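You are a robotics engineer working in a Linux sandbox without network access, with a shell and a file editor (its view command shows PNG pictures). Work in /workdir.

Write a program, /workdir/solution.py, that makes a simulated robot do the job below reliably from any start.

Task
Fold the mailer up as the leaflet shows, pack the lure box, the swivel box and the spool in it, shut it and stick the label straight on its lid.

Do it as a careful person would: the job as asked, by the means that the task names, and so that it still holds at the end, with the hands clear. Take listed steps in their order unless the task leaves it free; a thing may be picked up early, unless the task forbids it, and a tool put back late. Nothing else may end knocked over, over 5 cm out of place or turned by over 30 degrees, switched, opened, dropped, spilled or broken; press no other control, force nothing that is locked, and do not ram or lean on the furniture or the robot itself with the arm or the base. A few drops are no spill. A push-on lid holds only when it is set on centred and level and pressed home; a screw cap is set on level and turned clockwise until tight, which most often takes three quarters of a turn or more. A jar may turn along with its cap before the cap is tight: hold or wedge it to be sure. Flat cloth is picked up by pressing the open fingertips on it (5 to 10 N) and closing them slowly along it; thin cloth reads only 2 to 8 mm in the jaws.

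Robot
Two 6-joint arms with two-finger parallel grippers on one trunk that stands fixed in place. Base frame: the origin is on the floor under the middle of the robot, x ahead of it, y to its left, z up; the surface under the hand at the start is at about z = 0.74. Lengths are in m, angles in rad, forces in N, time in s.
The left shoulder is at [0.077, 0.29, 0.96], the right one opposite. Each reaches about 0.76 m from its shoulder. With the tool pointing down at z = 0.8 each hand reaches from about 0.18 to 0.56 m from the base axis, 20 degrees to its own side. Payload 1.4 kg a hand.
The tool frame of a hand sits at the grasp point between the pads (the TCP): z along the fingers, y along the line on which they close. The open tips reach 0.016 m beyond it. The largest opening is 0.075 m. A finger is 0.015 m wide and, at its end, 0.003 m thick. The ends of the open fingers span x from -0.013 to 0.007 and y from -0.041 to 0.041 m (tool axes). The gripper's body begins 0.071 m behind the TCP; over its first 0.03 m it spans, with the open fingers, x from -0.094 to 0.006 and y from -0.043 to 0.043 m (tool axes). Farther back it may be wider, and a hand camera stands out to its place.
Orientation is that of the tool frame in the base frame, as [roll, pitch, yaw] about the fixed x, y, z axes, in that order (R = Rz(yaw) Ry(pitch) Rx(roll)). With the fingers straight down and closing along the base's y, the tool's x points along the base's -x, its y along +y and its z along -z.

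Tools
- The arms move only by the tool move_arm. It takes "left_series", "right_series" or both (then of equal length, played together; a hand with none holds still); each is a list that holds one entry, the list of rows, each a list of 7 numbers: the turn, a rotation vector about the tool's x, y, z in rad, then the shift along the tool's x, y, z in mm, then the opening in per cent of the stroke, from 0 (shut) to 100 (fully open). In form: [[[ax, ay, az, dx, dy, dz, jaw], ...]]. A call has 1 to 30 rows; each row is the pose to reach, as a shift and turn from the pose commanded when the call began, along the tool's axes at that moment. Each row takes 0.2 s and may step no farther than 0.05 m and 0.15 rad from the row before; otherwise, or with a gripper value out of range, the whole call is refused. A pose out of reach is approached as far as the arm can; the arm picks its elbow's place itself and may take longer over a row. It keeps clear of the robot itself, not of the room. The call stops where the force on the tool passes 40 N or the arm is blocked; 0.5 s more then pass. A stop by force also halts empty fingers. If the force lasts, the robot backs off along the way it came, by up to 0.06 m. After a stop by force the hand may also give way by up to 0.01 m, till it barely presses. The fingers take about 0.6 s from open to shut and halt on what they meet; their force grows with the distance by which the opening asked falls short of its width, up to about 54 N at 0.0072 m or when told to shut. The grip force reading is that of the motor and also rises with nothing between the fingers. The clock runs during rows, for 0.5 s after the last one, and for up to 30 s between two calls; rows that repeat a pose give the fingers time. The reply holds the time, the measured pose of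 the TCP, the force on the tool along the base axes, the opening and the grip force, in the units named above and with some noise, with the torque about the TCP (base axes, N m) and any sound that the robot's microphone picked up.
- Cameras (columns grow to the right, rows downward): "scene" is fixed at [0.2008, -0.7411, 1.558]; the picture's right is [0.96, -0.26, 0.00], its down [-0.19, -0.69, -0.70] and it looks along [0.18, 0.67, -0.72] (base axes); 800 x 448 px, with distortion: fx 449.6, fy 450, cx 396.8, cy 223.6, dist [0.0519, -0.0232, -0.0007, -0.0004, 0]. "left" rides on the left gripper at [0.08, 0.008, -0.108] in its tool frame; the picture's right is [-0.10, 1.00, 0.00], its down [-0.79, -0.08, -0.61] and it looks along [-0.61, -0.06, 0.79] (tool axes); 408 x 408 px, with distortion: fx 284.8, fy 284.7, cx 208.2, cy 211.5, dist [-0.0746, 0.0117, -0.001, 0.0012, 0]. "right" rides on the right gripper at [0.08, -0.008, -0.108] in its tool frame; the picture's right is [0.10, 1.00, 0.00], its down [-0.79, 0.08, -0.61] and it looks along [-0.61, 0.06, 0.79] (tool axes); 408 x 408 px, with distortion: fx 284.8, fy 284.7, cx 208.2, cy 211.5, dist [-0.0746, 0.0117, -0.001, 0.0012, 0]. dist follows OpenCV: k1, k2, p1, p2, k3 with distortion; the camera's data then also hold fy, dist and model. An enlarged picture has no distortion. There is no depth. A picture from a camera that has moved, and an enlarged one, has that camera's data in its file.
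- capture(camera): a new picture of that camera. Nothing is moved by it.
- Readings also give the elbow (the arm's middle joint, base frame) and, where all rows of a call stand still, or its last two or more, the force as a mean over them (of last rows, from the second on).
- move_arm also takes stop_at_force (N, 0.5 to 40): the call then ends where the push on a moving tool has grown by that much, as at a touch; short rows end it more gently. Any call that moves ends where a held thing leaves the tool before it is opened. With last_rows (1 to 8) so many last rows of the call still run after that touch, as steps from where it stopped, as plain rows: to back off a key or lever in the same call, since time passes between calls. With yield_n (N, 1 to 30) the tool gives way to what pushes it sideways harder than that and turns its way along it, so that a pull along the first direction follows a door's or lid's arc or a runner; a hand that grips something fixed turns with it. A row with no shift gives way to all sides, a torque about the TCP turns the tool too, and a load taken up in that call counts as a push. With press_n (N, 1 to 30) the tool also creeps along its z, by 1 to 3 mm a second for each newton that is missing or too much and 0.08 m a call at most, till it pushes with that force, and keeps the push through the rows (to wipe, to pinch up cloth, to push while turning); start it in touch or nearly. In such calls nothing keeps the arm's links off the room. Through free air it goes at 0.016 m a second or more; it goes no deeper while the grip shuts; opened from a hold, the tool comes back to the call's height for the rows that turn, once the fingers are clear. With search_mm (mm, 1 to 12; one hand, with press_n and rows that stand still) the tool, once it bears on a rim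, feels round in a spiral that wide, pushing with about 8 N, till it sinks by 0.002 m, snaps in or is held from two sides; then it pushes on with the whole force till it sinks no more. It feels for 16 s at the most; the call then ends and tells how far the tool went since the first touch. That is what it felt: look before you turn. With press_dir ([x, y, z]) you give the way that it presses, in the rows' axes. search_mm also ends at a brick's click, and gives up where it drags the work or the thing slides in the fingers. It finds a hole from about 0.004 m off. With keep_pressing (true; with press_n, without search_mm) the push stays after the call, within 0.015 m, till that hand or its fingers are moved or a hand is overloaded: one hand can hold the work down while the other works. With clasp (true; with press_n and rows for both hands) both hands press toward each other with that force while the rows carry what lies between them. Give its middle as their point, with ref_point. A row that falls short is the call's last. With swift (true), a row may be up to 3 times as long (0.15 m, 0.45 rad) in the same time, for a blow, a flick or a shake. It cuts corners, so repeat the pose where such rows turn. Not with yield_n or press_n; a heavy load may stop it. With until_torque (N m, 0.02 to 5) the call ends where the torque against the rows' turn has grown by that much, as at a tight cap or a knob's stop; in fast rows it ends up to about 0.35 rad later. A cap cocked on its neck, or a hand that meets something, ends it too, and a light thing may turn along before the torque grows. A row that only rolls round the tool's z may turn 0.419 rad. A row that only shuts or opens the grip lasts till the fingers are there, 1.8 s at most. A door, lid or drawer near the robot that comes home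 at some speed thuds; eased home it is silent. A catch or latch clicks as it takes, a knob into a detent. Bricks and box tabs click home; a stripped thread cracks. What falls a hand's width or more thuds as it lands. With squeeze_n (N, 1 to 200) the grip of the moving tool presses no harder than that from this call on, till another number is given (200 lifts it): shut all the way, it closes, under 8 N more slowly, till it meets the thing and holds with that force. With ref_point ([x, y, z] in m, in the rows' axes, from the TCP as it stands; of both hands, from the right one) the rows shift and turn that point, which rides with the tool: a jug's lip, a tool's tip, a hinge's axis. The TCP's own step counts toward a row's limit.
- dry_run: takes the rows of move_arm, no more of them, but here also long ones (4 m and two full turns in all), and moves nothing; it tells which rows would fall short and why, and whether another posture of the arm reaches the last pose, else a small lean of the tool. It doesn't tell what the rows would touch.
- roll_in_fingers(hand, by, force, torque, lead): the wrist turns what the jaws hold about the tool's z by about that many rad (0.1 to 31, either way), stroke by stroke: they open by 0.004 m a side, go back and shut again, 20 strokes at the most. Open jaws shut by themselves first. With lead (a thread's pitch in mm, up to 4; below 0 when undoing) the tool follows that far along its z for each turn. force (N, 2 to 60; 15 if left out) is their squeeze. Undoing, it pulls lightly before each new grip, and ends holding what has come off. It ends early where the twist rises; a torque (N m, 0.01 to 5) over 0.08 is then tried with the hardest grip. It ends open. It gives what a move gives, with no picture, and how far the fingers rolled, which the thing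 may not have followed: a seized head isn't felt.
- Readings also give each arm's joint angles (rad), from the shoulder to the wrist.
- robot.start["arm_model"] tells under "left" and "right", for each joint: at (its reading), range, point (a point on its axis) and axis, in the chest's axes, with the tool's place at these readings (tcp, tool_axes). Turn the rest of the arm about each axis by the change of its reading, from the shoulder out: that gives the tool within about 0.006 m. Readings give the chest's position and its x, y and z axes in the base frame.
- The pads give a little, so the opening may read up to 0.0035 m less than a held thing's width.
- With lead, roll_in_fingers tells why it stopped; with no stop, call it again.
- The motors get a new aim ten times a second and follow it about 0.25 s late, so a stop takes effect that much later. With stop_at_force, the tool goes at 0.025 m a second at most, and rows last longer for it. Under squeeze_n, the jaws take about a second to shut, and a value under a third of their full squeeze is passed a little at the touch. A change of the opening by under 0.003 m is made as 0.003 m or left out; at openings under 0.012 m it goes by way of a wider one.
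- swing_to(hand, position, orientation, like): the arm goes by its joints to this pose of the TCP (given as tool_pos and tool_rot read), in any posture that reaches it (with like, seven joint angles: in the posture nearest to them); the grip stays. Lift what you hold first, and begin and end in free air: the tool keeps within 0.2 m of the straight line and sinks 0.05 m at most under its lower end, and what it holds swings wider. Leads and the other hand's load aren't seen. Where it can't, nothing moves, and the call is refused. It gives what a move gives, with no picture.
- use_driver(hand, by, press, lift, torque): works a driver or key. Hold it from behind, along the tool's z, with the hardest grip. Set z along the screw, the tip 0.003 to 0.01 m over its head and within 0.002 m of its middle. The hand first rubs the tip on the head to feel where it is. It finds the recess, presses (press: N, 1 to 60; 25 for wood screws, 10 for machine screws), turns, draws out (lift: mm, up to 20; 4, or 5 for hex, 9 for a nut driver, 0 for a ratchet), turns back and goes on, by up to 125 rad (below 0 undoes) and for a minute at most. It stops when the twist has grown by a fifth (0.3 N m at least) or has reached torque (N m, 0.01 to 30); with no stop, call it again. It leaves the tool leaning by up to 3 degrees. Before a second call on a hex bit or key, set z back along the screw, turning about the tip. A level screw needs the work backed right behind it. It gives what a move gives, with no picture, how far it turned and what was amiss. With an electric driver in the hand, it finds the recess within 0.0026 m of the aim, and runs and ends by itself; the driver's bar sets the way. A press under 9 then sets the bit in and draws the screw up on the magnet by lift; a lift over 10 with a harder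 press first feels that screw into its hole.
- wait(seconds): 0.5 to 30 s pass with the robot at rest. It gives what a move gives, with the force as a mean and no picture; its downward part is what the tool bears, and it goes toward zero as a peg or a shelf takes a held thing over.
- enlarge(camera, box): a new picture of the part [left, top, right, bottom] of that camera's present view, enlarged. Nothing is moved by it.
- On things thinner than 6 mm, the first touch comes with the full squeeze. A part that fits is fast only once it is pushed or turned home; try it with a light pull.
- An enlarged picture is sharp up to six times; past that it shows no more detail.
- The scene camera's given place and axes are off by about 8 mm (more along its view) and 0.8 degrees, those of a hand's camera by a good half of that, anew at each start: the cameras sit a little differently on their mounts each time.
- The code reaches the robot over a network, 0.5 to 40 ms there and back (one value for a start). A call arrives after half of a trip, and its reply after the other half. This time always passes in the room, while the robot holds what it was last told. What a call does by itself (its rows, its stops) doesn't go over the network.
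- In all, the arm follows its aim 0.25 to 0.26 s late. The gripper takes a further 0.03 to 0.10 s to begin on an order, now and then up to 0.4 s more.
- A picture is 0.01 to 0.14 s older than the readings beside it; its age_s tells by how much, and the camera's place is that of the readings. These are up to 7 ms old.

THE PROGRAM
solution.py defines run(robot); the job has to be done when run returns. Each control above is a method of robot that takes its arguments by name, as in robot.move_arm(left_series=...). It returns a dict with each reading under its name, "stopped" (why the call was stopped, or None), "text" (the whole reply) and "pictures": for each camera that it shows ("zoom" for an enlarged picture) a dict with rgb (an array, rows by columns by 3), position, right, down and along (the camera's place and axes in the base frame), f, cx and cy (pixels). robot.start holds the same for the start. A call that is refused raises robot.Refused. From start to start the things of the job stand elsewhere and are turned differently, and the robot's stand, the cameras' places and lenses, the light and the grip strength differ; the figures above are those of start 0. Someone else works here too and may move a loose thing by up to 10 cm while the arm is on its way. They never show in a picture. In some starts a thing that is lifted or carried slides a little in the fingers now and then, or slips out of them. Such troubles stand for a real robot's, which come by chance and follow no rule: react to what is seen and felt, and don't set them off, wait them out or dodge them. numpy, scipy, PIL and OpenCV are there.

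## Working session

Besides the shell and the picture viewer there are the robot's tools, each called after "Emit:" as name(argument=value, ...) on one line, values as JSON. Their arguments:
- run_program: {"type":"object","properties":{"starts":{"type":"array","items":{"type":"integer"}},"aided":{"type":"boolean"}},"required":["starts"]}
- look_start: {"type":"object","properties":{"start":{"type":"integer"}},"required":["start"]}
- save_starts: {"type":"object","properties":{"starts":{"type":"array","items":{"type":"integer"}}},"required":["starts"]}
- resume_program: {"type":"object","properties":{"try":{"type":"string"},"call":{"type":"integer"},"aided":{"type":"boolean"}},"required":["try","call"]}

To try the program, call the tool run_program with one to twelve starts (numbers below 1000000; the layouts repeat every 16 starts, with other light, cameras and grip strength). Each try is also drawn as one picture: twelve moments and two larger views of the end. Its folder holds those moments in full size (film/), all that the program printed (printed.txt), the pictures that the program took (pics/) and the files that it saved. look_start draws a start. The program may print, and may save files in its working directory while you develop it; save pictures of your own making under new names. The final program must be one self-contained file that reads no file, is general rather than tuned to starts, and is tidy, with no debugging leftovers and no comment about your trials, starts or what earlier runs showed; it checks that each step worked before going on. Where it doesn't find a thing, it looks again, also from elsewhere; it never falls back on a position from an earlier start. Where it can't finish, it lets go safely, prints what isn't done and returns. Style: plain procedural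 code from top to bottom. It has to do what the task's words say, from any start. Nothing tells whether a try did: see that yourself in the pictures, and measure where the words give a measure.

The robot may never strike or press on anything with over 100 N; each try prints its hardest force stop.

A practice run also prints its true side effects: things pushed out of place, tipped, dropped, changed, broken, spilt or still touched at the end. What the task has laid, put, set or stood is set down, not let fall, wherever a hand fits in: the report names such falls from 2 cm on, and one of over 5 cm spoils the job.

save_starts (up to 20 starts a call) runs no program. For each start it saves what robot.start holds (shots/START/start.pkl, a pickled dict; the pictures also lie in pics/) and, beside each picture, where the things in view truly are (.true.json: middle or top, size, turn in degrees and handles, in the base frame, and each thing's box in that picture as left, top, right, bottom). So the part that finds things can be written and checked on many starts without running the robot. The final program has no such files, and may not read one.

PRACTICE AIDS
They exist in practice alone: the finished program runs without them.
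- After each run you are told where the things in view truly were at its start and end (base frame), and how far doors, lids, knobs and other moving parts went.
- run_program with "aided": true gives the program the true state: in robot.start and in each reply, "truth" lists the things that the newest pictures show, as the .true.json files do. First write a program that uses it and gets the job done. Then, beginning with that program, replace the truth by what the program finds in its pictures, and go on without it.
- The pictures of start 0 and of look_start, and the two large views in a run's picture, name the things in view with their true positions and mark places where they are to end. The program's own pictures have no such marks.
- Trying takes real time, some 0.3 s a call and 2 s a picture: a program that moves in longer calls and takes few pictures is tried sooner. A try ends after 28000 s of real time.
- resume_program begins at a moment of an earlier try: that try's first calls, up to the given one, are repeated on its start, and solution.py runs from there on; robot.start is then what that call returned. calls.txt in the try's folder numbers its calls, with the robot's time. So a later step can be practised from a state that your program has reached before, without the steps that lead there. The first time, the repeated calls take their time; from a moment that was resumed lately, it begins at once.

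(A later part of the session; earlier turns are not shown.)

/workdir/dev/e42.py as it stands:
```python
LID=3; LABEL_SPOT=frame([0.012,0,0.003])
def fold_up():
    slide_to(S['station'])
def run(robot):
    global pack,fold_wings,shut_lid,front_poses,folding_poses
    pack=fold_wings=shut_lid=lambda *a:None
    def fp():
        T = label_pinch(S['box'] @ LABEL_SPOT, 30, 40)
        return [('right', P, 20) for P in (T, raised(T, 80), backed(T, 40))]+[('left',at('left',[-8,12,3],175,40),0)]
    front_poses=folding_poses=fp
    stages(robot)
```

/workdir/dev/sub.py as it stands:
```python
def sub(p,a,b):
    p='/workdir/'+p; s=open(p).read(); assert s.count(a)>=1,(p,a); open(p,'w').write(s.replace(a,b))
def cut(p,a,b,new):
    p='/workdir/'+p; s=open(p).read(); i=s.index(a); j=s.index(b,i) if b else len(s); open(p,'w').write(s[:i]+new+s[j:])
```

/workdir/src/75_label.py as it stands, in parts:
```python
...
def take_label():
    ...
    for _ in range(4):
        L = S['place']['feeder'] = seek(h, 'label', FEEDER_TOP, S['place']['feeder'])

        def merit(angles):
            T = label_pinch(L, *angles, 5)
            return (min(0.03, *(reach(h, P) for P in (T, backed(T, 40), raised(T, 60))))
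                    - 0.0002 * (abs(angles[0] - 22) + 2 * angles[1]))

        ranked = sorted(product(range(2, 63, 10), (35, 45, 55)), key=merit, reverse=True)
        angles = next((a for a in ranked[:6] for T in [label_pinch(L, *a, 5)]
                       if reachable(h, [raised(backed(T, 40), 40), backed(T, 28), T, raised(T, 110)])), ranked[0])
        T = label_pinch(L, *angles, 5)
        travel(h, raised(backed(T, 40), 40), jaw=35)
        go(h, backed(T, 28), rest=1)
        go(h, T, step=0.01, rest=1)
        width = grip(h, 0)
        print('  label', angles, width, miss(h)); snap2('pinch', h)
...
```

```bash
cd /workdir && cat src/60_fold.py src/65_pack.py
```

```text
# ---------------------------------------------------------------- folding the mailer up

# Holding the front wall: how far to the side, the hand's tilt, and how far up the wall.
DEEP, SHALLOW, PINCH_PRESS = (45, 33, 41), (28, 20, 52), 13
# Rolling a side over: on_side's figures from row to row.
ROLL = [(0, 13, 5, 73, 26, 0, 14, 15, 0), (4, 32, 12, 73, 26, 0, 16, 18, 0), (9, 60, 13, 73, 26, 0, 16, 26, 0),
        (12, 75, 14, 50, 0, 0, 12, 30, -4), (16, 91, 15, 50, 0, 0, 8, 33, -4), (22, 91, 45, 48, 0, 62, 0, 33, -4),
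        (27, 91, 75, 48, 0, 62, 0, 30, -3), (31, 91, 100, 48, 0, 60, 0, 30, -2), (37, 91, 135, 48, 0, 47, 0, 30, -2),
        (43, 91, 165, 50, 0, 27, 0, 30, -2), (45, 90, 173, 50, 0, 21, 0, 30, -1.5)]


def lead(slope):
    """The angle at which a hand takes the front wall when that slopes by this angle."""
    return slope + ramp(slope, (30, 18), (55, 0))


def fork(h, slope, floor, radius, off, opening):
    """The pose with the outer fingertip `off` mm from the front wall, which slopes by one angle, the floor by the other."""
    x, tilt, _ = S['pinch'][h]
    foot = swing([x, 47.5, 1.5], -EY, floor, 95)
    return at(h, swing(foot, -EY, slope, radius, off), 90, 90 - lead(slope), 90, tilt, 0.375 * opening)


def wall_pinch(h, angle):
    """The pose at which the hand that has taken the front wall holds it at this angle."""
    x, tilt, radius = S['pinch'][h]
    T = at(h, swing([x, -47.5, 1.5], -EY, angle, radius), 90, 90 - angle, 90, tilt)
    return S['held'][h] @ inv(S['box']) @ T


def behind_lid(h, angle, out=0, up=0):
    """The pose with the shut fingers behind the lid as it rises. They reach in past its wing."""
    yaw, dip, roll, radius, off = ramp(angle, (12, 20, 44, 10, 137, -15), (21, 19, 31, 15, 135, -15), (30, 11, 22, 28, 134, -13),
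                                       (40, 4, 19, 42, 130, -12), (50, -4, 16, 58, 126, -11), (60, -12, 12, 78, 122, -10),
                                       (70, -18, 7, 88, 117, -9), (80, -20, 1, 90, 113, -7), (100, -24, -5, 90, 110, -6))
    yaw, dip, roll = np.radians([yaw, dip + out * dip / 240, roll])
    z = mirror(h, [-np.cos(dip) * np.cos(yaw), np.cos(dip) * np.sin(yaw), -np.sin(dip)])
    across = -SIDE[h] * unit(np.cross(UP, z))
    R = np.c_[across, np.cross(z, across), z] @ turn(2, -SIDE[h] * roll)
    p = [61 + out, 47.5 + radius + (126 - radius) * min(out / 50, 1), off + up]
    return on('back', {'back': angle}, S['box'] @ frame(mirror(h, p) / 1000, R))


def behind_back_ear(h, angle, wall, off=0):
    heading, lean, gap = ramp(angle, (0, 164, 52, -9), (40, 163, 48, -6), (80, 160, 42, -4), (125, 150, 32, -3))
    wall += 11 * np.cos(np.radians(angle))
    rise, inward = swing(0, EY, wall, 1), swing(0, EY, wall, 0, 1)
    return at(h, swing(np.array([89.8, 47.5, 1.5]) + 24 * rise, EX, angle, 31, gap + off, inward), heading, lean, -90)


def before_front_ear(h, angle, wall, off=-5):
    rise, inward = swing(0, -EY, wall, 1), swing(0, -EY, wall, 0, 1)
    return at(h, swing(np.array([89.8, -47.5, 1.5]) + 45 * rise, EX, angle, 30, off, inward), 90, 90 - wall, 90, 38)


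def on_side(h, outer, inner, radius, depth, width, lean, tilt, off):
    """The pose with the inner finger, `depth` from its tip, on the inner wall's outside, `radius` from its crease."""
    apex = swing(swing([93.2, -0.3 * depth, 1.5], EX, outer, 73.2), EX, outer + inner / 2, 6.7)
    T = at(h, swing(apex, EX, outer + inner, radius, off), 180, lean, -90, -tilt, width / 2 + 0.23 * depth)
    return backed(T, -depth)


def on_back_wall():
    return at('right', [42, 102, 2], 173, 41)


def at_front_edge(angle, beyond=0):
    """The pose with the near fingertip at the blank's front edge, as that rises about the back wall's foot."""
    return at('left', swing([34, 47.5, 0], -EY, angle, 168 + beyond), 90, ramp(angle, (20, 10), (65, 30)), 90, finger=37.5)


def lift_front_edge():
    """A finger bears on the blank's front edge, low down, and carries it up by friction."""
    h, beyond = 'left', at_front_edge(0, 9)
    travel(h, raised(beyond, 45), jaw=100)
    go(h, raised(beyond, 8), rest=1)
    go(h, raised(beyond, -5), step=0.003, rest=1)
    felt, press = (miss(h)[2] - 5) * UP, 3 * (past_edge(S['box']) > 0)
    go(h, raised(beyond, felt[2]), push=-press * UP)
    go(h, raised(at_front_edge(0), felt[2]), step=0.002, push=along(h, 6 * EY - press * UP), rest=2)
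    felt = along(h, felt + miss(h)[1] * EY) / 1000
    print('  bears', miss(h), felt*1000)
    angles = np.r_[0, 1, 3, 6, np.arange(10, 81, 5)]
    follow(h, [shifted(at_front_edge(a), felt) for a in angles],
           [swing(0, -EY, a, -ramp(a, (20, 6), (50, 3.6)), ramp(a, (0, -press), (1, 0), (14, 1.9))) for a in angles])
    print('  top', miss(h))
    follow(h, [at_front_edge(a) for a in range(74, 30, -5)] + [shifted(at_front_edge(32, 18), along(h, [0.02, 0, 0.02]))],
           [0, 0, 0])


def tip_up_front():
    """Bend the flat blank at the back wall's foot, so that the front wall stays up in the air."""
    for _ in range(3):
        slide_to(S['station'])
        mark('slid')
        travel('right', raised(on_back_wall(), 40), jaw=0)
        hold('right', on_back_wall())
        pressed = S['box']
        for _ in range(5):
            lift_front_edge()
            S['tipped'], S['angles'] = True, {'back': 20}
            if look('left', 'back')[0] > 20:
                return
            if np.abs(put(pressed, OUTLINE) - put(S['box'], OUTLINE)).max() > 0.025:
                break
        S['tipped'], S['angles'] = False, {}
        travel('left', aside('left'))
        stand_aside('right')
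        look('right', doubt=2)
    raise Failed('the front edge could not be lifted')


def take_front_wall(h, slope, floor=0, pinch=DEEP):
    """Fork the front wall's edge and shut the fingers on it."""
    S['pinch'][h] = pinch
    below, opening = (-22, 80) if floor else (-20, 55)
    ready = fork(h, slope, floor, 94, below - 2, opening)
    travel(h, raised(ready, 45), jaw=opening)
    go(h, ready, step=0.012, rest=1)
    go(h, fork(h, slope, floor, pinch[2], below, opening), step=0.012, rest=1)
    openings = [j for j in (65, 50, 35, 22, 0, 0, 0, 0) if j < opening]
    follow(h, [fork(h, slope, floor, pinch[2], ramp(j, (0, -1), (35, -14), (opening, below)), j) for j in openings], jaw=openings)
    need(S['reply'][h + '_grip_width'] > 0.0008, 'the fingers missed the front wall')
    S['wall'], S['held'][h] = lead(slope), S['box']


def turn_front_wall(h, angle):
    angles = np.linspace(S['wall'], angle, int(abs(angle - S['wall']) / 4) + 3)[1:]
    follow(h, [wall_pinch(h, t) for t in angles], [0, 0, -PINCH_PRESS])
    S['wall'] = S['angles']['front'] = angle


def release_front_wall(h):
    follow(h, [S['aim'][h]] * 5, [[0, 0, -4], [0, 0, 0]], jaw=[0, 0, 20, 35, 45])
    clear = backed(S['aim'][h], 96 - S['pinch'][h][2])
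    go(h, clear, shifted(clear, along(h, [0.02, -0.02, 0.02])), step=0.015)
    travel(h, aside(h))


def hand_over(h, pinch=DEEP):
    """This hand takes the front wall from the other one."""
    take_front_wall(h, S['wall'], 0, pinch)
    turn_front_wall(h, S['wall'])
    release_front_wall(OTHER[h])


def shift_mailer(h, poses, yaws=(-102, -92, -82), cost=lambda M: 0):
    """This hand, which holds the front wall, slides the mailer to where there is most room for these poses."""
    grasp, here = inv(S['box']) @ S['aim'][h], put(S['box'], SLABS['floor'])
    poses = poses + [(h, S['aim'][h], 0), (h, backed(S['aim'][h], 55), 45)]
    card = card_points(S['angles'])

    def effort(M):
        halfway = (put(M, card) + put(S['box'], card)) / 2
        way = np.linalg.norm(put(M, SLABS['floor']) - here, axis=1).max()
        return 5 * way + tightness(clearance(halfway).min() + 0.008) + cost(M)

    goal = best_place(poses, S['angles'], yaws, cost=effort)
    print('shift', h, goal[:2, 3] * 1000, np.degrees(yaw_of(goal)), 'ease', round(1000 * ease(poses)), round(1000 * ease([(k, goal @ inv(S['box']) @ T, j) for k, T, j in poses])))
    if np.abs(put(goal, SLABS['floor']) - here).max() > 0.008:
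        go(h, S['aim'][h], push=-2 * UP, rest=1)
        follow(h, [M @ grasp for M in line(S['box'], goal, 0.01, 0.05)])
        S['held'][h], S['box'] = goal @ inv(S['box']) @ S['held'][h], goal
        turn_front_wall(h, S['wall'])


def fold_back_ear(h, wall):
    y = 47.5 + min(22 / np.tan(np.radians(wall)), 50)
    travel(h, at(h, [166, y - 22, 62], 160, 50, -90), jaw=0)
    go(h, at(h, [156, y, 6], 164, 52, -90), step=0.015, rest=1)
    go(h, at(h, [122, y, 6], 164, 52, -90), step=0.008)
    angles = np.arange(0, 126, 7)
    inward = swing(0, EY, wall, 0, 1)
    follow(h, [behind_back_ear(h, e, wall) for e in angles], [swing(0, EX, e, 0, ramp(e, (0, 0.5), (20, 3.4)), inward) for e in angles])
    see('back ear top', h)
    follow(h, [behind_back_ear(h, e, wall, -5) for e in range(114, 50, -12)], [0, 0, 0])
    go(h, backed(S['aim'][h], 60))


def fold_front_ear(h, wall):
    T = before_front_ear(h, 0, wall, -16)
    travel(h, raised(backed(S['aim'][h], 30), 30), backed(T, 70), jaw=0)
    go(h, T, step=0.012)
    angles = np.arange(0, 176, 8)
    inward = swing(0, -EY, wall, 0, 1)
    follow(h, [before_front_ear(h, e, wall) for e in angles], [swing(0, EX, e, 0, ramp(e, (0, 0.5), (20, 3.7)), inward) for e in angles])
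    see('front ear top', h)
    follow(h, [before_front_ear(h, e, wall, -10) for e in range(165, 70, -12)], [0, 0, 0])
    go(h, raised(backed(S['aim'][h], 40), 40))


def rock(h, start, end):
    """Tip the mailer, held by its front wall, so that the flap on its far side comes off the table."""
    pivot = S['held'][h] @ frame(mirror(h, [0.0932, 0, 0]))
    held = inv(pivot) @ wall_pinch(h, S['wall'])
    follow(h, [pivot @ frame(R=turn(1, -SIDE[h] * np.radians(a))) @ held for a in np.linspace(start, end, 6)[1:]],
           [0, 0, -1 if end else -PINCH_PRESS], rest=2)


def roll_side(h):
    """Raise the side flap and roll its inner wall over the ears."""
    T = on_side(h, *ramp(0, *ROLL))
    before = shifted(T, along(h, 0.018 * EX))
    travel(h, raised(before, 60), jaw=0)
    rock(OTHER[h], 0, 7)
    go(h, before, step=0.015, rest=1)
    go(h, T, step=0.004, push=along(h, -2 * EX), rest=2)
    rock(OTHER[h], 7, 0); see('scooped')
    path = [ramp(t, *ROLL) for t in range(1, 46)]
    forces = [swing(0, EX, p[0] + p[1], -ramp(t, (5, 2), (12, 0)), ramp(t, (0, 1.3), (16, 1.5), (19, 3.5), (39, 3.5), (45, 1)))
              for t, p in enumerate(path, 1)]
    follow(h, [on_side(h, *p) for p in path], forces, [p[4] / 0.75 for p in path], rest=0)


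def lock_side(h, clicks):
    """Squeeze the rolled walls together and work the inner one down until its tab clicks into the floor."""
    T = on_side(h, 90, 180, 50, 0, 9.7, 0, 30, -1.5)
    go(h, T, jaw=0, push=np.zeros(3), rest=4)
    need(0.007 < S['reply'][h + '_grip_width'] < 0.0105, 'the side did not fold flat')
    top = at(h, [89.5 + miss(h)[0], 0, 77], 150, 18)
    for squeeze in (9, 6):
        go(h, T, rest=3, squeeze_n=squeeze)
        play({h: [T] * 7}, push={h: -np.linspace(6, 20, 6)[:, None] * UP})
        see('dragged', h); print(S['clicks'] - clicks, miss(h))
        if S['clicks'] > clicks:
            break
    move(h, raised(T, -8), push=np.zeros(3))
    go(h, S['aim'][h], jaw=40, rest=3, squeeze_n=200)
    go(h, raised(backed(S['aim'][h], 45), 38))
    for force in (10, 15, 20):
        if S['clicks'] == clicks:
            travel(h, raised(top, 30), jaw=0)
            hold(h, top, force)
            see('pressed', h); print(S['clicks'] - clicks, miss(h))
            let_go(h, 35)
    need(S['clicks'] > clicks, 'a side wall did not click home')


def raise_back_wall(h, start):
    """Lift the wing, reach under it and swing the lid up, with the back wall, until the ears lock in the side walls."""
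    start = min(start, 66)
    T, lift = behind_lid(h, start, 70, -5), ramp(start, (22, 42), (45, 12), (60, 0))
    travel(h, raised(backed(T, 60), 60), jaw=0)
    go(h, backed(T, 40), T, behind_lid(h, start, 52, lift), behind_lid(h, start, 22, lift / 4), behind_lid(h, start - 1), step=0.012)
    see('under', h); print(miss(h))
    angles = np.r_[np.arange(start, 58, 4), np.arange(max(start, 60), 99, 2)]
    follow(h, [behind_lid(h, t) for t in angles],
           [swing(0, EY, t, 0, ramp(t, (start, 1), (start + 8, 2.6), (76, 2.6), (86, 6))) for t in angles])
    see('back top'); print(miss(h))
    go(h, behind_lid(h, 86), push=np.zeros(3))
    travel(h, at(h, [175, 58, 125], 178, 62, -75))


def fold_ears(h):
    back, front = ('back ear', -SIDE[h]), ('front ear', -SIDE[h])
    wall, = look(h, 'back')
    todo = [back, front]
    for _ in range(3):
        if back in todo:
            fold_back_ear(h, wall)
            S['angles'][back] = 65
        if front in todo:
            fold_front_ear(h, S['wall'])
            S['angles'][front] = 90
        wall, *ears = look(h, 'back', back, front)
        todo = [name for name, angle, least in zip((back, front), ears, (45, 60)) if angle < least]
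        if not todo:
            return
    raise Failed('an ear does not stay folded')


def fold_side(h):
    s, clicks = -SIDE[h], S['clicks']
    roll_side(h)
    lock_side(h, clicks)
    S['angles'].update({('outer', s): 90, ('top', s): 83, ('inner', s): 97, ('front ear', s): 90})


def fold_up():
    tip_up_front()
    mark('V')
    take_front_wall('left', S['angles']['back'], S['angles']['back'])
    stand_aside('right')
    go('left', wall_pinch('left', S['wall']), push=-6 * UP, step=0.008, rest=1)
    S['tipped'], S['angles']['back'] = False, 30
    turn_front_wall('left', 82)
    mark('P')
    shift_mailer('left', ear_poses('right') + taking_poses('right'))
    fold_ears('right')
    hand_over('right')
    shift_mailer('right', ear_poses('left') + side_poses('left') + taking_poses('left'))
    mark('H1')
    fold_ears('left')
    turn_front_wall('right', 90)
    mark('E2')
    fold_side('left')
    look('left', 'back')
    hand_over('left')
    shift_mailer('left', side_poses('right') + back_poses())
    look('right', 'back')
    mark('H2')
    fold_side('right')
    wall, = look('right', 'back')
    for _ in range(3):
        raise_back_wall('right', wall)
        S['angles'].update({'back': 88, ('wing', 1): 20, ('back ear', -1): 90, ('back ear', 1): 90})
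        wall, _ = look('right', 'back', ('wing', 1))
        if wall > 83:
            travel('right', aside('right'))
            mark('B')
            shift_mailer('left', packing_poses(), (-76, -66, -56), packing_cost)
            release_front_wall('left')
            return
    raise Failed('the back wall does not stand')


# ---------------------------------------------------------------- packing

def packing_pose(name):
    """The two small items lie side by side on the floor, the lure box on top of them."""
    if name == 'lure box':
        return at('left', [0, 5, 24], 180, PACK_LEAN[name], 0, -10)
    return at('left', [31 if name == 'swivel box' else -28, 6, 11], 90, PACK_LEAN[name])


def gate_for(name):
    """Beside the mailer, in front of the lid's wing and higher than the side wall."""
    T = packing_pose(name)
    return shifted(T, along('left', [0.25, -0.02, TABLE + 0.12 - T[2, 3]]))


def packing_poses():
    return [('left', T, 60) for name in ITEMS for gate in [gate_for(name)]
            for T in (packing_pose(name), raised(gate, -65), shifted(gate, along('left', -0.25 * EX)))]


def packing_cost(M):
    """How tight it gets between the wrist's motor and the upright lid with the mailer at M."""
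    motors = [wrist_motor('left', M @ inv(S['box']) @ packing_pose(name)) for name in ITEMS]
    return tightness(0.01 - put(inv(M), motors)[:, 1])


def is_packed(name):
    heading = np.degrees(yaw_of(S['box']))
    pic = view('left', put(S['box'], [0, -0.01, 0.02]), heading + np.array([15, 30, 45]), (10, 18, 26), 0.37, 0.55)
    inside = shade(pic, [put(S['box'], block((-80, 80), (-42, 42), (10, 35)))])
    area = np.sum((colour_of(pic, name) > 0.5) & (inside > 0))
    print('  packed', name, area)
    return area > 80


def carry_in(name):
    """Carry the item low, in front of the lid and its wings, over the side wall and down."""
    h, goal, gate = 'left', packing_pose(name), gate_for(name)
    over = shifted(gate, along(h, -0.25 * EX))
    go(h, raised(S['aim'][h], 45))
    low = raised(gate, -65)
    wide = [shifted(low, along(h, [x, y, 0])) for x, y in ((0, 0), (0.01, 0.07), (0.03, 0.13), (0.06, 0.1))]
    travel(h, max(wide, key=lambda via: min(way_room(h, via, low), 0.02)), low)
    go(h, gate, over, raised(goal, 80), rest=1)
    go(h, raised(goal, 16), step=0.009)
    go(h, goal, step=0.004, rest=1)
    print('  set down', name, miss(h))
    grip(h, (SIZES[name][1] + 9) / 0.75, squeeze_n=200)
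    go(h, raised(goal, 75), over, step=0.015)
    go(h, gate)


def pack(name):
    S['place']['open mailer'] = S['box']
    for _ in range(5):
        margin, yaw, figures = choose_grasp(name)
        if margin < 0.005 or figures[1:] != (0, 0) or abs(figures[0] - PACK_LEAN[name]) > 12:
            set_aside(name, distances_from([put(S['box'], block((-200, 200), (-200, 100), (0,)))]))
        else:
            S['place'][name] = S['place'][name] @ flat(0, 0, yaw, 0)
            if pick(name, figures) is not None:
                try:
                    carry_in(name)
                except Failed:
                    grip('left', opening_for(name), squeeze_n=200)
                    go('left', raised(S['aim']['left'], 1000 * (TABLE + 0.14 - S['aim']['left'][2, 3])))
                if is_packed(name):
                    travel('left', aside('left'))
                    del S['place'][name], S['place']['open mailer']
                    return
        S['place'][name] = seek('left', name, near=S['place'][name])
    raise Failed(f'the {name} could not be packed')
```

```bash
cd /workdir && python3 - <<'E'
exec(open('dev/sub.py').read())
sub('src/75_label.py',"- 0.0002 * (abs(angles[0] - 22) + 2 * angles[1]))","- 0.0002 * (abs(angles[0] - 17) + 1.5 * angles[1]))")
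sub('src/75_label.py',"ranked = sorted(product(range(2, 63, 10), (35, 45, 55)), key=merit, reverse=True)","ranked = sorted([*product((2, 12, 22), (35, 45, 55)), (32, 45), (32, 55)], key=merit, reverse=True)")
E
cat dev/fk.sh; W=200 dev/fk.sh "1 2 3 4" "5 6 7 8" "9 10 11 12" "13 14 15" 2>&1 | cut -c1-260 | tail -40; dev/mk.sh dev/e42.py
```

```text
#!/bin/bash
# fk.sh "1 2 3" "4 5 6"
cd /workdir; i=0; for k in "$@"; do i=$((i+1)); timeout 500 python3 dev/fake.py $k > /tmp/fk$i.txt 2>&1 & done; wait
for j in $(seq $i); do cat /tmp/fk$j.txt; done | sed -E 's/([0-9]\.[0-9]{2})[0-9]{6,}/\1/g; s/    shift//; s/ease/e/' | tr '\n' '|' | sed 's/    goal/\n goal/g' | cut -c1-${W:-700}; echo

 goal [402. -37.] -106.0 0.22 0.46| left [402. -37.] -106.00 e 29 29| right [396. -37.] -106.00 e 24 30| left [402. -37.] -106.00 e 38 38| left [421. -61.] -72.0 e 38 22| left [420. -45.] -90.0 e -90 
 goal [452.  95.] -92.0 0.37 0.56| left [454.8  75.5] -89.83 e 28 28| right [448.8  59.5] -89.83 e 20 27| left [442.8  75.5] -89.83 e 10 27| left [483.  36.] -54.0 e 38 25| left [482.  41.] -94.0 e -9
 goal [414.  60.] -100.0 0.32 0.56| left [414.  60.] -100.0 e 35 35| right [414.  52.] -98.0 e 18 31| left [414.  52.] -96.00 e 24 28| left [470.   9.] -58.00 e 34 22| left [458.  44.] -84.0 e -93 21|
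 goal [458.  68.] -94.0 0.26 0.62| left [458.  68.] -94.0 e 48 48| right [458.  68.] -94.0 e 43 43| left [458.  68.] -94.0 e 27 27| left [483.  36.] -54.0 e 48 25| left [482.  36.] -86.0 e -87 23| rig
 goal [438. -37.] -100.0 0.21 0.47| left [438. -37.] -100.00 e 39 39| right [438. -37.] -100.00 e 36 36| left [438. -37.] -100.00 e 47 47| left [439. -45.] -68.0 e 38 24| left [438. -42.] -88.0 e -86 
 goal [463.  60.] -92.0 0.27 0.60| left [463.  60.] -92.0 e 44 44| right [463.  52.] -92.0 e 26 33| left [463.  52.] -92.0 e 36 36| left [477.  25.] -56.0 e 39 24| left [476.  25.] -86.0 e -85 34| rig
 goal [432.  -2.] -102.0 0.21 0.52| left [407.  25.] -110.0 e 10 19| right [395.   1.] -106.0 e -32 34| left [389.   6.] -92.0 e -11 24| left [439. -45.] -68.0 e 34 24| left [432.  25.] -82.0 e -90 23
 goal [420.  33.] -96.00 0.26 0.53| left [414.  36.] -98.0 e 19 27| right [413.  25.] -92.0 e 8 34| left [413.  25.] -90.0 e 21 28| left [457. -10.] -62.0 e 34 22| left [457. -10.] -100.0 e -90 36| ri
 goal [470.  60.] -92.0 0.30 0.62| left [470.  60.] -91.99 e 47 47| right [470.  60.] -91.99 e 34 34| left [470.  60.] -91.99 e 45 45| left [483.  36.] -54.0 e 38 25| left [482.  36.] -86.0 e -84 23| 
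 goal [458. -37.] -96.00 0.26 0.48| left [458. -37.] -96.00 e 47 47| right [458. -37.] -96.00 e 29 29| left [458. -37.] -96.00 e 48 48| left [457. -29.] -64.0 e 39 28| left [457. -26.] -90.0 e -90 41|
 goal [476.  68.] -92.0 0.32 0.57| left [476.  68.] -92.0 e 19 19| right [476.  68.] -92.0 e 24 24| left [476.  68.] -92.0 e 28 28| left [489.  44.] -52.0 e 39 26| left [476.  76.] -84.0 e -99 23| rig
 goal [451.  84.] -94.0 0.27 0.61| left [419. 106.] -108.0 e 10 18| right [413.  76.] -98.0 e -37 27| left [389.  95.] -86.0 e -8 27| left [482.  41.] -54.0 e 38 24| left [433. 130.] -78.0 e -89 23| r
 goal [432.  17.] -100.0 0.21 0.55| left [432.  17.] -100.00 e 37 37| right [432.  17.] -100.00 e 43 43| left [432.  17.] -100.00 e 40 40| left [457. -10.] -62.0 e 56 22| left [457. -10.] -88.0 e -82 
 goal [420. -37.] -104.0 0.26 0.45| left [420. -37.] -104.00 e 34 34| right [414. -45.] -104.00 e 28 39| left [420. -37.] -104.00 e 38 38| left [426. -53.] -70.0 e 51 19| left [426. -45.] -90.0 e -79 
 goal [445. -29.] -98.0 0.20 0.50| left [445. -29.] -97.99 e 58 58| right [445. -29.] -97.99 e 29 29| left [445. -29.] -97.99 e 45 45| left [445. -29.] -66.0 e 39 23| left [445. -29.] -88.0 e -77 39| 

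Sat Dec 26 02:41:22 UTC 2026
```

Emit:
run_program(starts=[0,2,4,6,9,14], aided=true)

```text
start 0: the program ran to its end; ended at 319 s after 192 calls; force stops 3, the hardest at 46 N; side effects: post label feed tipped; picture: runs/073_start0/film.png
truly, at the start (base frame, m): mailer middle [0.403, -0.021, 0.741], turned -100.0 degrees; lure box middle [0.64, 0.154, 0.748], turned 14.0 degrees; mailer inside top [0.407, -0.022, 0.743], turned -100.0 degrees; swivel box middle [0.357, 0.381, 0.748], turned -87.0 degrees; spool middle [0.608, 0.283, 0.748], turned -90.0 degrees; label middle [0.443, -0.424, 0.815], turned -69.0 degrees; mailer left front ear middle [0.34, 0.102, 0.741], turned to -0.0 degrees (shut 90.0, open 0.0); mailer right front ear middle [0.303, -0.116, 0.741], turned to -0.0 degrees (shut 90.0, open 0.0); mailer front wall middle [0.32, -0.007, 0.741], turned to -0.0 degrees (shut 90.0, open 0.0); mailer left outer wall middle [0.425, 0.107, 0.741], turned to -0.0 degrees (shut 90.0, open 0.0); mailer left wall top middle [0.432, 0.147, 0.741], turned to 0.0 degrees (shut 90.0, open 0.0); mailer left inner wall middle [0.438, 0.185, 0.741], turned to 0.0 degrees (shut 90.0, open 0.0); mailer right outer wall middle [0.381, -0.149, 0.741], turned to -0.0 degrees (shut 90.0, open 0.0); mailer right wall top middle [0.374, -0.188, 0.741], turned to 0.0 degrees (shut 90.0, open 0.0); mailer right inner wall middle [0.368, -0.227, 0.741], turned to 0.0 degrees (shut 90.0, open 0.0); mailer left back ear middle [0.503, 0.074, 0.741], turned to 0.0 degrees (shut 90.0, open 0.0)
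truly, at the end (base frame, m): mailer middle [0.548, -0.029, 0.742], turned -97.0 degrees; lure box middle [0.666, 0.185, 0.748], turned -5.0 degrees; mailer inside top [0.552, -0.029, 0.743], turned -97.0 degrees; label middle [0.552, -0.153, 0.744], turned 21.0 degrees; label feeder middle [0.571, -0.2, 0.781], turned 21.0 degrees; mailer right inner wall middle [0.522, -0.236, 0.742], turned to -0.4 degrees (shut 90.0, open 0.0); mailer right wall top middle [0.527, -0.197, 0.742], turned to 0.3 degrees (shut 90.0, open 0.0); mailer right outer wall middle [0.532, -0.158, 0.742], turned to -0.0 degrees (shut 90.0, open 0.0); mailer left front ear middle [0.48, 0.092, 0.742], turned to 0.1 degrees (shut 90.0, open 0.0); mailer left outer wall middle [0.564, 0.1, 0.742], turned to 0.1 degrees (shut 90.0, open 0.0); mailer left wall top middle [0.569, 0.14, 0.742], turned to 0.0 degrees (shut 90.0, open 0.0); mailer right front ear middle [0.452, -0.128, 0.742], turned to 0.1 degrees (shut 90.0, open 0.0); mailer left inner wall middle [0.574, 0.179, 0.742], turned to 0.0 degrees (shut 90.0, open 0.0); mailer right back ear middle [0.616, -0.149, 0.741], turned to -0.1 degrees (shut 90.0, open 0.0); mailer left back ear middle [0.644, 0.071, 0.742], turned to 0.0 degrees (shut 90.0, open 0.0); mailer front wall middle [0.465, -0.018, 0.742], turned to 0.2 degrees (shut 90.0, open 0.0)
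truly, parts that move: mailer left front ear turns from 90 (shut) to 0 (open) degrees: -0 at the start, -0 to 0.1 on the way, 0.1 at the end; mailer right front ear turns from 90 (shut) to 0 (open) degrees: -0 at the start, -0.2 to 0.1 on the way, 0.1 at the end; mailer front wall turns from 90 (shut) to 0 (open) degrees: -0 at the start, -0 to 0.2 on the way, 0.2 at the end; mailer left outer wall turns from 90 (shut) to 0 (open) degrees: -0 at the start, -0 to 0.1 on the way, 0.1 at the end; mailer left wall top turns from 90 (shut) to 0 (open) degrees: 0 at the start, 0 to 0 on the way, 0 at the end; mailer left inner wall turns from 90 (shut) to 0 (open) degrees: 0 at the start, 0 to 0 on the way, 0 at the end; mailer right outer wall turns from 90 (shut) to 0 (open) degrees: -0 at the start, -0.1 to -0 on the way, -0 at the end; mailer right wall top turns from 90 (shut) to 0 (open) degrees: 0 at the start, 0 to 0.5 on the way, 0.3 at the end
510 s; == D 159 262 | FAILED label the label is not straight on the lid ['stick_label:1920', 'need:906']

start 2: the program ran to its end; ended at 150 s after 97 calls; force stops 0; side effects: post label is still touched; picture: runs/073_start2/film.png
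truly, at the start (base frame, m): mailer middle [0.468, -0.023, 0.741], turned -80.0 degrees; lure box middle [0.467, 0.388, 0.748], turned -25.0 degrees; mailer inside top [0.472, -0.023, 0.743], turned -80.0 degrees; swivel box middle [0.696, 0.338, 0.748], turned -46.0 degrees; spool middle [0.581, 0.271, 0.748], turned 166.0 degrees; label middle [0.647, -0.343, 0.815], turned -63.0 degrees; mailer left inner wall middle [0.432, 0.182, 0.741], turned to 0.0 degrees (shut 90.0, open 0.0); mailer front wall middle [0.386, -0.038, 0.741], turned to -0.0 degrees (shut 90.0, open 0.0); mailer left wall top middle [0.439, 0.144, 0.741], turned to 0.0 degrees (shut 90.0, open 0.0); mailer left front ear middle [0.368, 0.072, 0.741], turned to -0.0 degrees (shut 90.0, open 0.0); mailer right front ear middle [0.406, -0.147, 0.741], turned to -0.0 degrees (shut 90.0, open 0.0); mailer left outer wall middle [0.446, 0.105, 0.741], turned to -0.0 degrees (shut 90.0, open 0.0); mailer left back ear middle [0.53, 0.1, 0.741], turned to 0.0 degrees (shut 90.0, open 0.0); mailer right outer wall middle [0.49, -0.151, 0.741], turned to -0.0 degrees (shut 90.0, open 0.0); mailer right wall top middle [0.497, -0.191, 0.741], turned to 0.0 degrees (shut 90.0, open 0.0); mailer back wall middle [0.551, -0.009, 0.741], turned to -0.0 degrees (shut 90.0, open 0.0)
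truly, at the end (base frame, m): mailer middle [0.439, -0.08, 0.741], turned -96.0 degrees; lure box middle [0.467, 0.388, 0.748], turned -25.0 degrees; mailer inside top [0.443, -0.08, 0.743], turned -96.0 degrees; swivel box middle [0.696, 0.338, 0.748], turned -46.0 degrees; label middle [0.439, -0.091, 0.744], turned -92.0 degrees; mailer front wall middle [0.356, -0.072, 0.742], turned to 0.0 degrees (shut 90.0, open 0.0); mailer back wall middle [0.523, -0.088, 0.741], turned to 0.0 degrees (shut 90.0, open 0.0); mailer right front ear middle [0.346, -0.182, 0.742], turned to 1.3 degrees (shut 90.0, open 0.0); mailer left back ear middle [0.532, 0.022, 0.742], turned to 0.6 degrees (shut 90.0, open 0.0); mailer left front ear middle [0.368, 0.038, 0.742], turned to 0.0 degrees (shut 90.0, open 0.0); mailer right back ear middle [0.51, -0.198, 0.742], turned to 1.3 degrees (shut 90.0, open 0.0); mailer left outer wall middle [0.452, 0.049, 0.742], turned to 0.1 degrees (shut 90.0, open 0.0); mailer right outer wall middle [0.426, -0.209, 0.742], turned to 0.3 degrees (shut 90.0, open 0.0); mailer lid middle [0.605, -0.096, 0.742], turned to 0.3 degrees (shut 90.0, open 0.0); mailer left wall top middle [0.456, 0.089, 0.742], turned to 0.0 degrees (shut 90.0, open 0.0); mailer right wall top middle [0.422, -0.249, 0.742], turned to 0.5 degrees (shut 90.0, open 0.0)
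truly, parts that move: mailer left inner wall turns from 90 (shut) to 0 (open) degrees: 0 at the start, 0 to 0 on the way, 0 at the end; mailer front wall turns from 90 (shut) to 0 (open) degrees: -0 at the start, -0 to -0 on the way, 0 at the end; mailer left wall top turns from 90 (shut) to 0 (open) degrees: 0 at the start, 0 to 0 on the way, 0 at the end; mailer left front ear turns from 90 (shut) to 0 (open) degrees: -0 at the start, -0 to -0 on the way, 0 at the end; mailer right front ear turns from 90 (shut) to 0 (open) degrees: -0 at the start, -0 to 2.5 on the way, 1.3 at the end; mailer left outer wall turns from 90 (shut) to 0 (open) degrees: -0 at the start, -0.8 to 0.1 on the way, 0.1 at the end; mailer left back ear turns from 90 (shut) to 0 (open) degrees: 0 at the start, 0 to 0.6 on the way, 0.6 at the end; mailer right outer wall turns from 90 (shut) to 0 (open) degrees: -0 at the start, -0 to 2.8 on the way, 0.3 at the end
275 s; == D 85 138 | FAILED label a move was cut short ['stick_label:1912', 'go:910', 'need:906']

start 4: the program ran to its end; ended at 206 s after 122 calls; force stops 1, the hardest at 40 N; side effects: post label is still touched; picture: runs/073_start4/film.png
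truly, at the start (base frame, m): mailer middle [0.404, -0.016, 0.741], turned -53.0 degrees; lure box middle [0.395, 0.323, 0.748], turned 23.0 degrees; mailer inside top [0.407, -0.014, 0.743], turned -53.0 degrees; swivel box middle [0.53, 0.267, 0.748], turned -169.0 degrees; spool middle [0.555, 0.473, 0.748], turned -144.0 degrees; label middle [0.421, -0.354, 0.815], turned -108.0 degrees; mailer left inner wall middle [0.279, 0.151, 0.741], turned to -0.0 degrees (shut 90.0, open 0.0); mailer left wall top middle [0.302, 0.12, 0.741], turned to -0.0 degrees (shut 90.0, open 0.0); mailer left back ear middle [0.404, 0.122, 0.741], turned to 0.0 degrees (shut 90.0, open 0.0); mailer left outer wall middle [0.326, 0.088, 0.741], turned to -0.0 degrees (shut 90.0, open 0.0); mailer left lid wing middle [0.471, 0.169, 0.741], turned to 0.0 degrees (shut 90.0, open 0.0); label feeder middle [0.469, -0.369, 0.777], turned -108.0 degrees; mailer left front ear middle [0.272, 0.023, 0.741], turned to -0.0 degrees (shut 90.0, open 0.0); mailer back wall middle [0.472, 0.034, 0.741], turned to -0.0 degrees (shut 90.0, open 0.0); mailer lid middle [0.538, 0.084, 0.741], turned to -0.0 degrees (shut 90.0, open 0.0); mailer tuck flap middle [0.6, 0.131, 0.741], turned to -0.0 degrees (shut 90.0, open 0.0)
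truly, at the end (base frame, m): mailer middle [0.477, -0.013, 0.741], turned -75.0 degrees; lure box middle [0.395, 0.323, 0.748], turned 23.0 degrees; mailer inside top [0.481, -0.012, 0.743], turned -75.0 degrees; swivel box middle [0.53, 0.267, 0.748], turned -169.0 degrees; spool middle [0.555, 0.473, 0.748], turned -144.0 degrees; label middle [0.416, -0.281, 0.879], turned 12.0 degrees; label feeder middle [0.469, -0.369, 0.777], turned -108.0 degrees; mailer right front ear middle [0.426, -0.141, 0.742], turned to 1.3 degrees (shut 90.0, open 0.0); mailer right inner wall middle [0.531, -0.215, 0.742], turned to -0.0 degrees (shut 90.0, open 0.0); mailer right wall top middle [0.521, -0.177, 0.742], turned to 0.0 degrees (shut 90.0, open 0.0); mailer left back ear middle [0.528, 0.115, 0.742], turned to 0.7 degrees (shut 90.0, open 0.0); mailer left wall top middle [0.433, 0.151, 0.742], turned to 0.0 degrees (shut 90.0, open 0.0); mailer left outer wall middle [0.443, 0.112, 0.742], turned to 0.0 degrees (shut 90.0, open 0.0); mailer left inner wall middle [0.423, 0.189, 0.742], turned to 0.0 degrees (shut 90.0, open 0.0); mailer right outer wall middle [0.51, -0.139, 0.742], turned to 0.0 degrees (shut 90.0, open 0.0); mailer left lid wing middle [0.608, 0.134, 0.742], turned to 0.0 degrees (shut 90.0, open 0.0)
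truly, parts that move: mailer left inner wall turns from 90 (shut) to 0 (open) degrees: -0 at the start, -0 to -0 on the way, 0 at the end; mailer left wall top turns from 90 (shut) to 0 (open) degrees: -0 at the start, -0 to -0 on the way, 0 at the end; mailer left back ear turns from 90 (shut) to 0 (open) degrees: 0 at the start, 0 to 0.7 on the way, 0.7 at the end; mailer left outer wall turns from 90 (shut) to 0 (open) degrees: -0 at the start, -0 to -0 on the way, 0 at the end; mailer left lid wing turns from 90 (shut) to 0 (open) degrees: 0 at the start, 0 to 0 on the way, 0 at the end; mailer left front ear turns from 90 (shut) to 0 (open) degrees: -0 at the start, -0 to -0 on the way, 0 at the end; mailer back wall turns from 90 (shut) to 0 (open) degrees: -0 at the start, -0 to -0 on the way, -0 at the end; mailer lid turns from 90 (shut) to 0 (open) degrees: -0 at the start, -0 to -0 on the way, -0 at the end
357 s; == D 97 157 | FAILED label the label is not straight on the lid ['stick_label:1920', 'need:906']

start 6: the program ran to its end; ended at 214 s after 124 calls; force stops 1, the hardest at 42 N; side effects: none; picture: runs/073_start6/film.png
truly, at the start (base frame, m): mailer middle [0.448, -0.029, 0.741], turned -126.0 degrees; lure box middle [0.419, 0.305, 0.748], turned 179.0 degrees; mailer inside top [0.451, -0.032, 0.743], turned -126.0 degrees; swivel box middle [0.423, 0.408, 0.748], turned 74.0 degrees; spool middle [0.461, 0.221, 0.748], turned 60.0 degrees; label middle [0.357, -0.345, 0.815], turned -123.0 degrees; mailer right front ear middle [0.316, -0.071, 0.741], turned to -0.0 degrees (shut 90.0, open 0.0); mailer right outer wall middle [0.371, -0.135, 0.741], turned to -0.0 degrees (shut 90.0, open 0.0);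 mailer right wall top middle [0.348, -0.167, 0.741], turned to 0.0 degrees (shut 90.0, open 0.0); mailer right inner wall middle [0.325, -0.199, 0.741], turned to 0.0 degrees (shut 90.0, open 0.0); mailer front wall middle [0.38, 0.02, 0.741], turned to -0.0 degrees (shut 90.0, open 0.0); mailer right back ear middle [0.449, -0.168, 0.741], turned to 0.0 degrees (shut 90.0, open 0.0); mailer back wall middle [0.516, -0.079, 0.741], turned to -0.0 degrees (shut 90.0, open 0.0); mailer left front ear middle [0.446, 0.109, 0.741], turned to -0.0 degrees (shut 90.0, open 0.0); mailer right lid wing middle [0.518, -0.214, 0.741], turned to 0.0 degrees (shut 90.0, open 0.0); mailer left outer wall middle [0.524, 0.076, 0.741], turned to -0.0 degrees (shut 90.0, open 0.0)
truly, at the end (base frame, m): mailer middle [0.483, 0.008, 0.742], turned -84.0 degrees; lure box middle [0.419, 0.305, 0.748], turned 179.0 degrees; mailer inside top [0.487, 0.008, 0.743], turned -84.0 degrees; swivel box middle [0.423, 0.408, 0.748], turned 74.0 degrees; label middle [0.487, 0.0, 0.744], turned -76.0 degrees; label feeder middle [0.4, -0.372, 0.777], turned -124.0 degrees; mailer right inner wall middle [0.506, -0.2, 0.742], turned to 0.0 degrees (shut 90.0, open 0.0); mailer right wall top middle [0.501, -0.161, 0.742], turned to 0.0 degrees (shut 90.0, open 0.0); mailer right front ear middle [0.413, -0.111, 0.742], turned to 0.0 degrees (shut 90.0, open 0.0); mailer left outer wall middle [0.468, 0.137, 0.742], turned to 0.0 degrees (shut 90.0, open 0.0); mailer right outer wall middle [0.497, -0.121, 0.742], turned to 0.0 degrees (shut 90.0, open 0.0); mailer left back ear middle [0.552, 0.127, 0.742], turned to 0.0 degrees (shut 90.0, open 0.0); mailer left front ear middle [0.388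, 0.109, 0.742], turned to 0.1 degrees (shut 90.0, open 0.0); mailer left lid wing middle [0.634, 0.134, 0.742], turned to 0.0 degrees (shut 90.0, open 0.0); mailer right back ear middle [0.577, -0.093, 0.742], turned to 0.1 degrees (shut 90.0, open 0.0); mailer back wall middle [0.566, 0.017, 0.742], turned to 0.0 degrees (shut 90.0, open 0.0)
truly, parts that move: mailer right front ear turns from 90 (shut) to 0 (open) degrees: -0 at the start, -0 to -0 on the way, 0 at the end; mailer right outer wall turns from 90 (shut) to 0 (open) degrees: -0 at the start, -0 to -0 on the way, 0 at the end; mailer right wall top turns from 90 (shut) to 0 (open) degrees: 0 at the start, 0 to 0 on the way, 0 at the end; mailer right inner wall turns from 90 (shut) to 0 (open) degrees: 0 at the start, 0 to 0 on the way, 0 at the end; mailer front wall turns from 90 (shut) to 0 (open) degrees: -0 at the start, -0 to -0 on the way, 0 at the end; mailer right back ear turns from 90 (shut) to 0 (open) degrees: 0 at the start, 0 to 0.1 on the way, 0.1 at the end; mailer back wall turns from 90 (shut) to 0 (open) degrees: -0 at the start, -0 to -0 on the way, 0 at the end; mailer left front ear turns from 90 (shut) to 0 (open) degrees: -0 at the start, -0 to 0.1 on the way, 0.1 at the end
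366 s; == D 99 165 | FAILED label the label is not straight on the lid ['stick_label:1920', 'need:906']

start 9: the program ran to its end; ended at 220 s after 125 calls; force stops 0; side effects: none; picture: runs/073_start9/film.png
truly, at the start (base frame, m): mailer middle [0.454, 0.016, 0.741], turned -62.0 degrees; lure box middle [0.375, 0.309, 0.748], turned -74.0 degrees; mailer inside top [0.458, 0.018, 0.743], turned -62.0 degrees; swivel box middle [0.678, 0.296, 0.748], turned -179.0 degrees; spool middle [0.677, 0.447, 0.748], turned 168.0 degrees; mailer front wall middle [0.38, -0.023, 0.741], turned to -0.0 degrees (shut 90.0, open 0.0); mailer left front ear middle [0.329, 0.075, 0.741], turned to -0.0 degrees (shut 90.0, open 0.0); mailer right front ear middle [0.434, -0.12, 0.741], turned to -0.0 degrees (shut 90.0, open 0.0); mailer left outer wall middle [0.393, 0.131, 0.741], turned to -0.0 degrees (shut 90.0, open 0.0); mailer right outer wall middle [0.515, -0.099, 0.741], turned to -0.0 degrees (shut 90.0, open 0.0); mailer left wall top middle [0.374, 0.166, 0.741], turned to 0.0 degrees (shut 90.0, open 0.0); mailer right wall top middle [0.534, -0.134, 0.741], turned to 0.0 degrees (shut 90.0, open 0.0); mailer left inner wall middle [0.356, 0.2, 0.741], turned to 0.0 degrees (shut 90.0, open 0.0); mailer back wall middle [0.528, 0.056, 0.741], turned to -0.0 degrees (shut 90.0, open 0.0); mailer right inner wall middle [0.552, -0.168, 0.741], turned to 0.0 degrees (shut 90.0, open 0.0); mailer left back ear middle [0.475, 0.153, 0.741], turned to 0.0 degrees (shut 90.0, open 0.0)
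truly, at the end (base frame, m): mailer middle [0.496, -0.032, 0.742], turned -79.0 degrees; lure box middle [0.38, 0.32, 0.748], turned 4.0 degrees; mailer inside top [0.5, -0.031, 0.743], turned -79.0 degrees; swivel box middle [0.678, 0.296, 0.748], turned -179.0 degrees; spool middle [0.677, 0.447, 0.748], turned 168.0 degrees; label middle [0.497, -0.037, 0.743], turned -78.0 degrees; label feeder middle [0.485, -0.381, 0.777], turned -94.0 degrees; mailer right front ear middle [0.436, -0.156, 0.742], turned to 0.8 degrees (shut 90.0, open 0.0); mailer right inner wall middle [0.536, -0.236, 0.742], turned to -0.0 degrees (shut 90.0, open 0.0); mailer right wall top middle [0.529, -0.198, 0.742], turned to -0.0 degrees (shut 90.0, open 0.0); mailer left front ear middle [0.394, 0.061, 0.742], turned to 0.1 degrees (shut 90.0, open 0.0); mailer right outer wall middle [0.521, -0.159, 0.742], turned to 0.0 degrees (shut 90.0, open 0.0); mailer left outer wall middle [0.471, 0.096, 0.742], turned to 0.0 degrees (shut 90.0, open 0.0); mailer front wall middle [0.414, -0.048, 0.742], turned to 0.1 degrees (shut 90.0, open 0.0); mailer left back ear middle [0.556, 0.093, 0.742], turned to 0.9 degrees (shut 90.0, open 0.0)
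truly, parts that move: mailer front wall turns from 90 (shut) to 0 (open) degrees: -0 at the start, -0 to 0.1 on the way, 0.1 at the end; mailer left front ear turns from 90 (shut) to 0 (open) degrees: -0 at the start, -0 to 0.1 on the way, 0.1 at the end; mailer right front ear turns from 90 (shut) to 0 (open) degrees: -0 at the start, -0 to 3 on the way, 0.8 at the end; mailer left outer wall turns from 90 (shut) to 0 (open) degrees: -0 at the start, -0 to 0.3 on the way, 0 at the end; mailer right outer wall turns from 90 (shut) to 0 (open) degrees: -0 at the start, -0 to -0 on the way, 0 at the end; mailer left wall top turns from 90 (shut) to 0 (open) degrees: 0 at the start, 0 to 0 on the way, 0 at the end; mailer right wall top turns from 90 (shut) to 0 (open) degrees: 0 at the start, 0 to 0 on the way, -0 at the end; mailer left inner wall turns from 90 (shut) to 0 (open) degrees: 0 at the start, 0 to 0 on the way, 0 at the end
377 s; == end 125 220

start 14: the program ran to its end; ended at 181 s after 113 calls; force stops 0; side effects: post label is still touched; picture: runs/073_start14/film.png
truly, at the start (base frame, m): mailer middle [0.412, -0.145, 0.741], turned -86.0 degrees; lure box middle [0.366, 0.184, 0.748], turned 83.0 degrees; mailer inside top [0.416, -0.144, 0.743], turned -86.0 degrees; swivel box middle [0.439, 0.241, 0.748], turned -79.0 degrees; spool middle [0.565, 0.107, 0.748], turned 86.0 degrees; label middle [0.408, -0.506, 0.815], turned -80.0 degrees; mailer right front ear middle [0.338, -0.261, 0.741], turned to -0.0 degrees (shut 90.0, open 0.0); mailer right outer wall middle [0.421, -0.274, 0.741], turned to -0.0 degrees (shut 90.0, open 0.0); mailer right wall top middle [0.424, -0.314, 0.741], turned to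 0.0 degrees (shut 90.0, open 0.0); mailer left front ear middle [0.322, -0.04, 0.741], turned to -0.0 degrees (shut 90.0, open 0.0); mailer front wall middle [0.329, -0.151, 0.741], turned to -0.0 degrees (shut 90.0, open 0.0); mailer right inner wall middle [0.427, -0.353, 0.741], turned to 0.0 degrees (shut 90.0, open 0.0); mailer left inner wall middle [0.397, 0.063, 0.741], turned to 0.0 degrees (shut 90.0, open 0.0); mailer left wall top middle [0.4, 0.025, 0.741], turned to 0.0 degrees (shut 90.0, open 0.0); mailer right back ear middle [0.502, -0.249, 0.741], turned to 0.0 degrees (shut 90.0, open 0.0); mailer left outer wall middle [0.403, -0.015, 0.741], turned to -0.0 degrees (shut 90.0, open 0.0)
truly, at the end (base frame, m): mailer middle [0.46, -0.13, 0.741], turned -94.0 degrees; lure box middle [0.366, 0.184, 0.748], turned 83.0 degrees; mailer inside top [0.464, -0.13, 0.743], turned -94.0 degrees; swivel box middle [0.439, 0.241, 0.748], turned -79.0 degrees; spool middle [0.565, 0.107, 0.748], turned 86.0 degrees; label middle [0.46, -0.135, 0.744], turned -94.0 degrees; mailer front wall middle [0.376, -0.124, 0.742], turned to 0.0 degrees (shut 90.0, open 0.0); mailer back wall middle [0.544, -0.136, 0.741], turned to 0.0 degrees (shut 90.0, open 0.0); mailer right front ear middle [0.369, -0.234, 0.742], turned to 0.1 degrees (shut 90.0, open 0.0); mailer left front ear middle [0.386, -0.014, 0.742], turned to 0.2 degrees (shut 90.0, open 0.0); mailer right outer wall middle [0.45, -0.26, 0.742], turned to 0.0 degrees (shut 90.0, open 0.0); mailer left back ear middle [0.55, -0.026, 0.742], turned to 0.0 degrees (shut 90.0, open 0.0); mailer left outer wall middle [0.469, -0.001, 0.742], turned to 0.0 degrees (shut 90.0, open 0.0); mailer right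 back ear middle [0.533, -0.247, 0.742], turned to 0.1 degrees (shut 90.0, open 0.0); mailer lid middle [0.626, -0.143, 0.741], turned to -0.0 degrees (shut 90.0, open 0.0); mailer right wall top middle [0.447, -0.3, 0.742], turned to 0.0 degrees (shut 90.0, open 0.0)
truly, parts that move: mailer right front ear turns from 90 (shut) to 0 (open) degrees: -0 at the start, -0 to 0.1 on the way, 0.1 at the end; mailer right outer wall turns from 90 (shut) to 0 (open) degrees: -0 at the start, -0 to 0.4 on the way, 0 at the end; mailer right wall top turns from 90 (shut) to 0 (open) degrees: 0 at the start, 0 to 0 on the way, 0 at the end; mailer left front ear turns from 90 (shut) to 0 (open) degrees: -0 at the start, -0 to 0.2 on the way, 0.2 at the end; mailer front wall turns from 90 (shut) to 0 (open) degrees: -0 at the start, -0 to -0 on the way, 0 at the end; mailer right inner wall turns from 90 (shut) to 0 (open) degrees: 0 at the start, 0 to 0 on the way, -0 at the end; mailer left inner wall turns from 90 (shut) to 0 (open) degrees: 0 at the start, 0 to 0 on the way, 0 at the end; mailer left wall top turns from 90 (shut) to 0 (open) degrees: 0 at the start, 0 to 0.1 on the way, 0.1 at the end
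279 s; == D 101 169 | FAILED label a move was cut short ['stick_label:1912', 'go:910', 'need:906']
```

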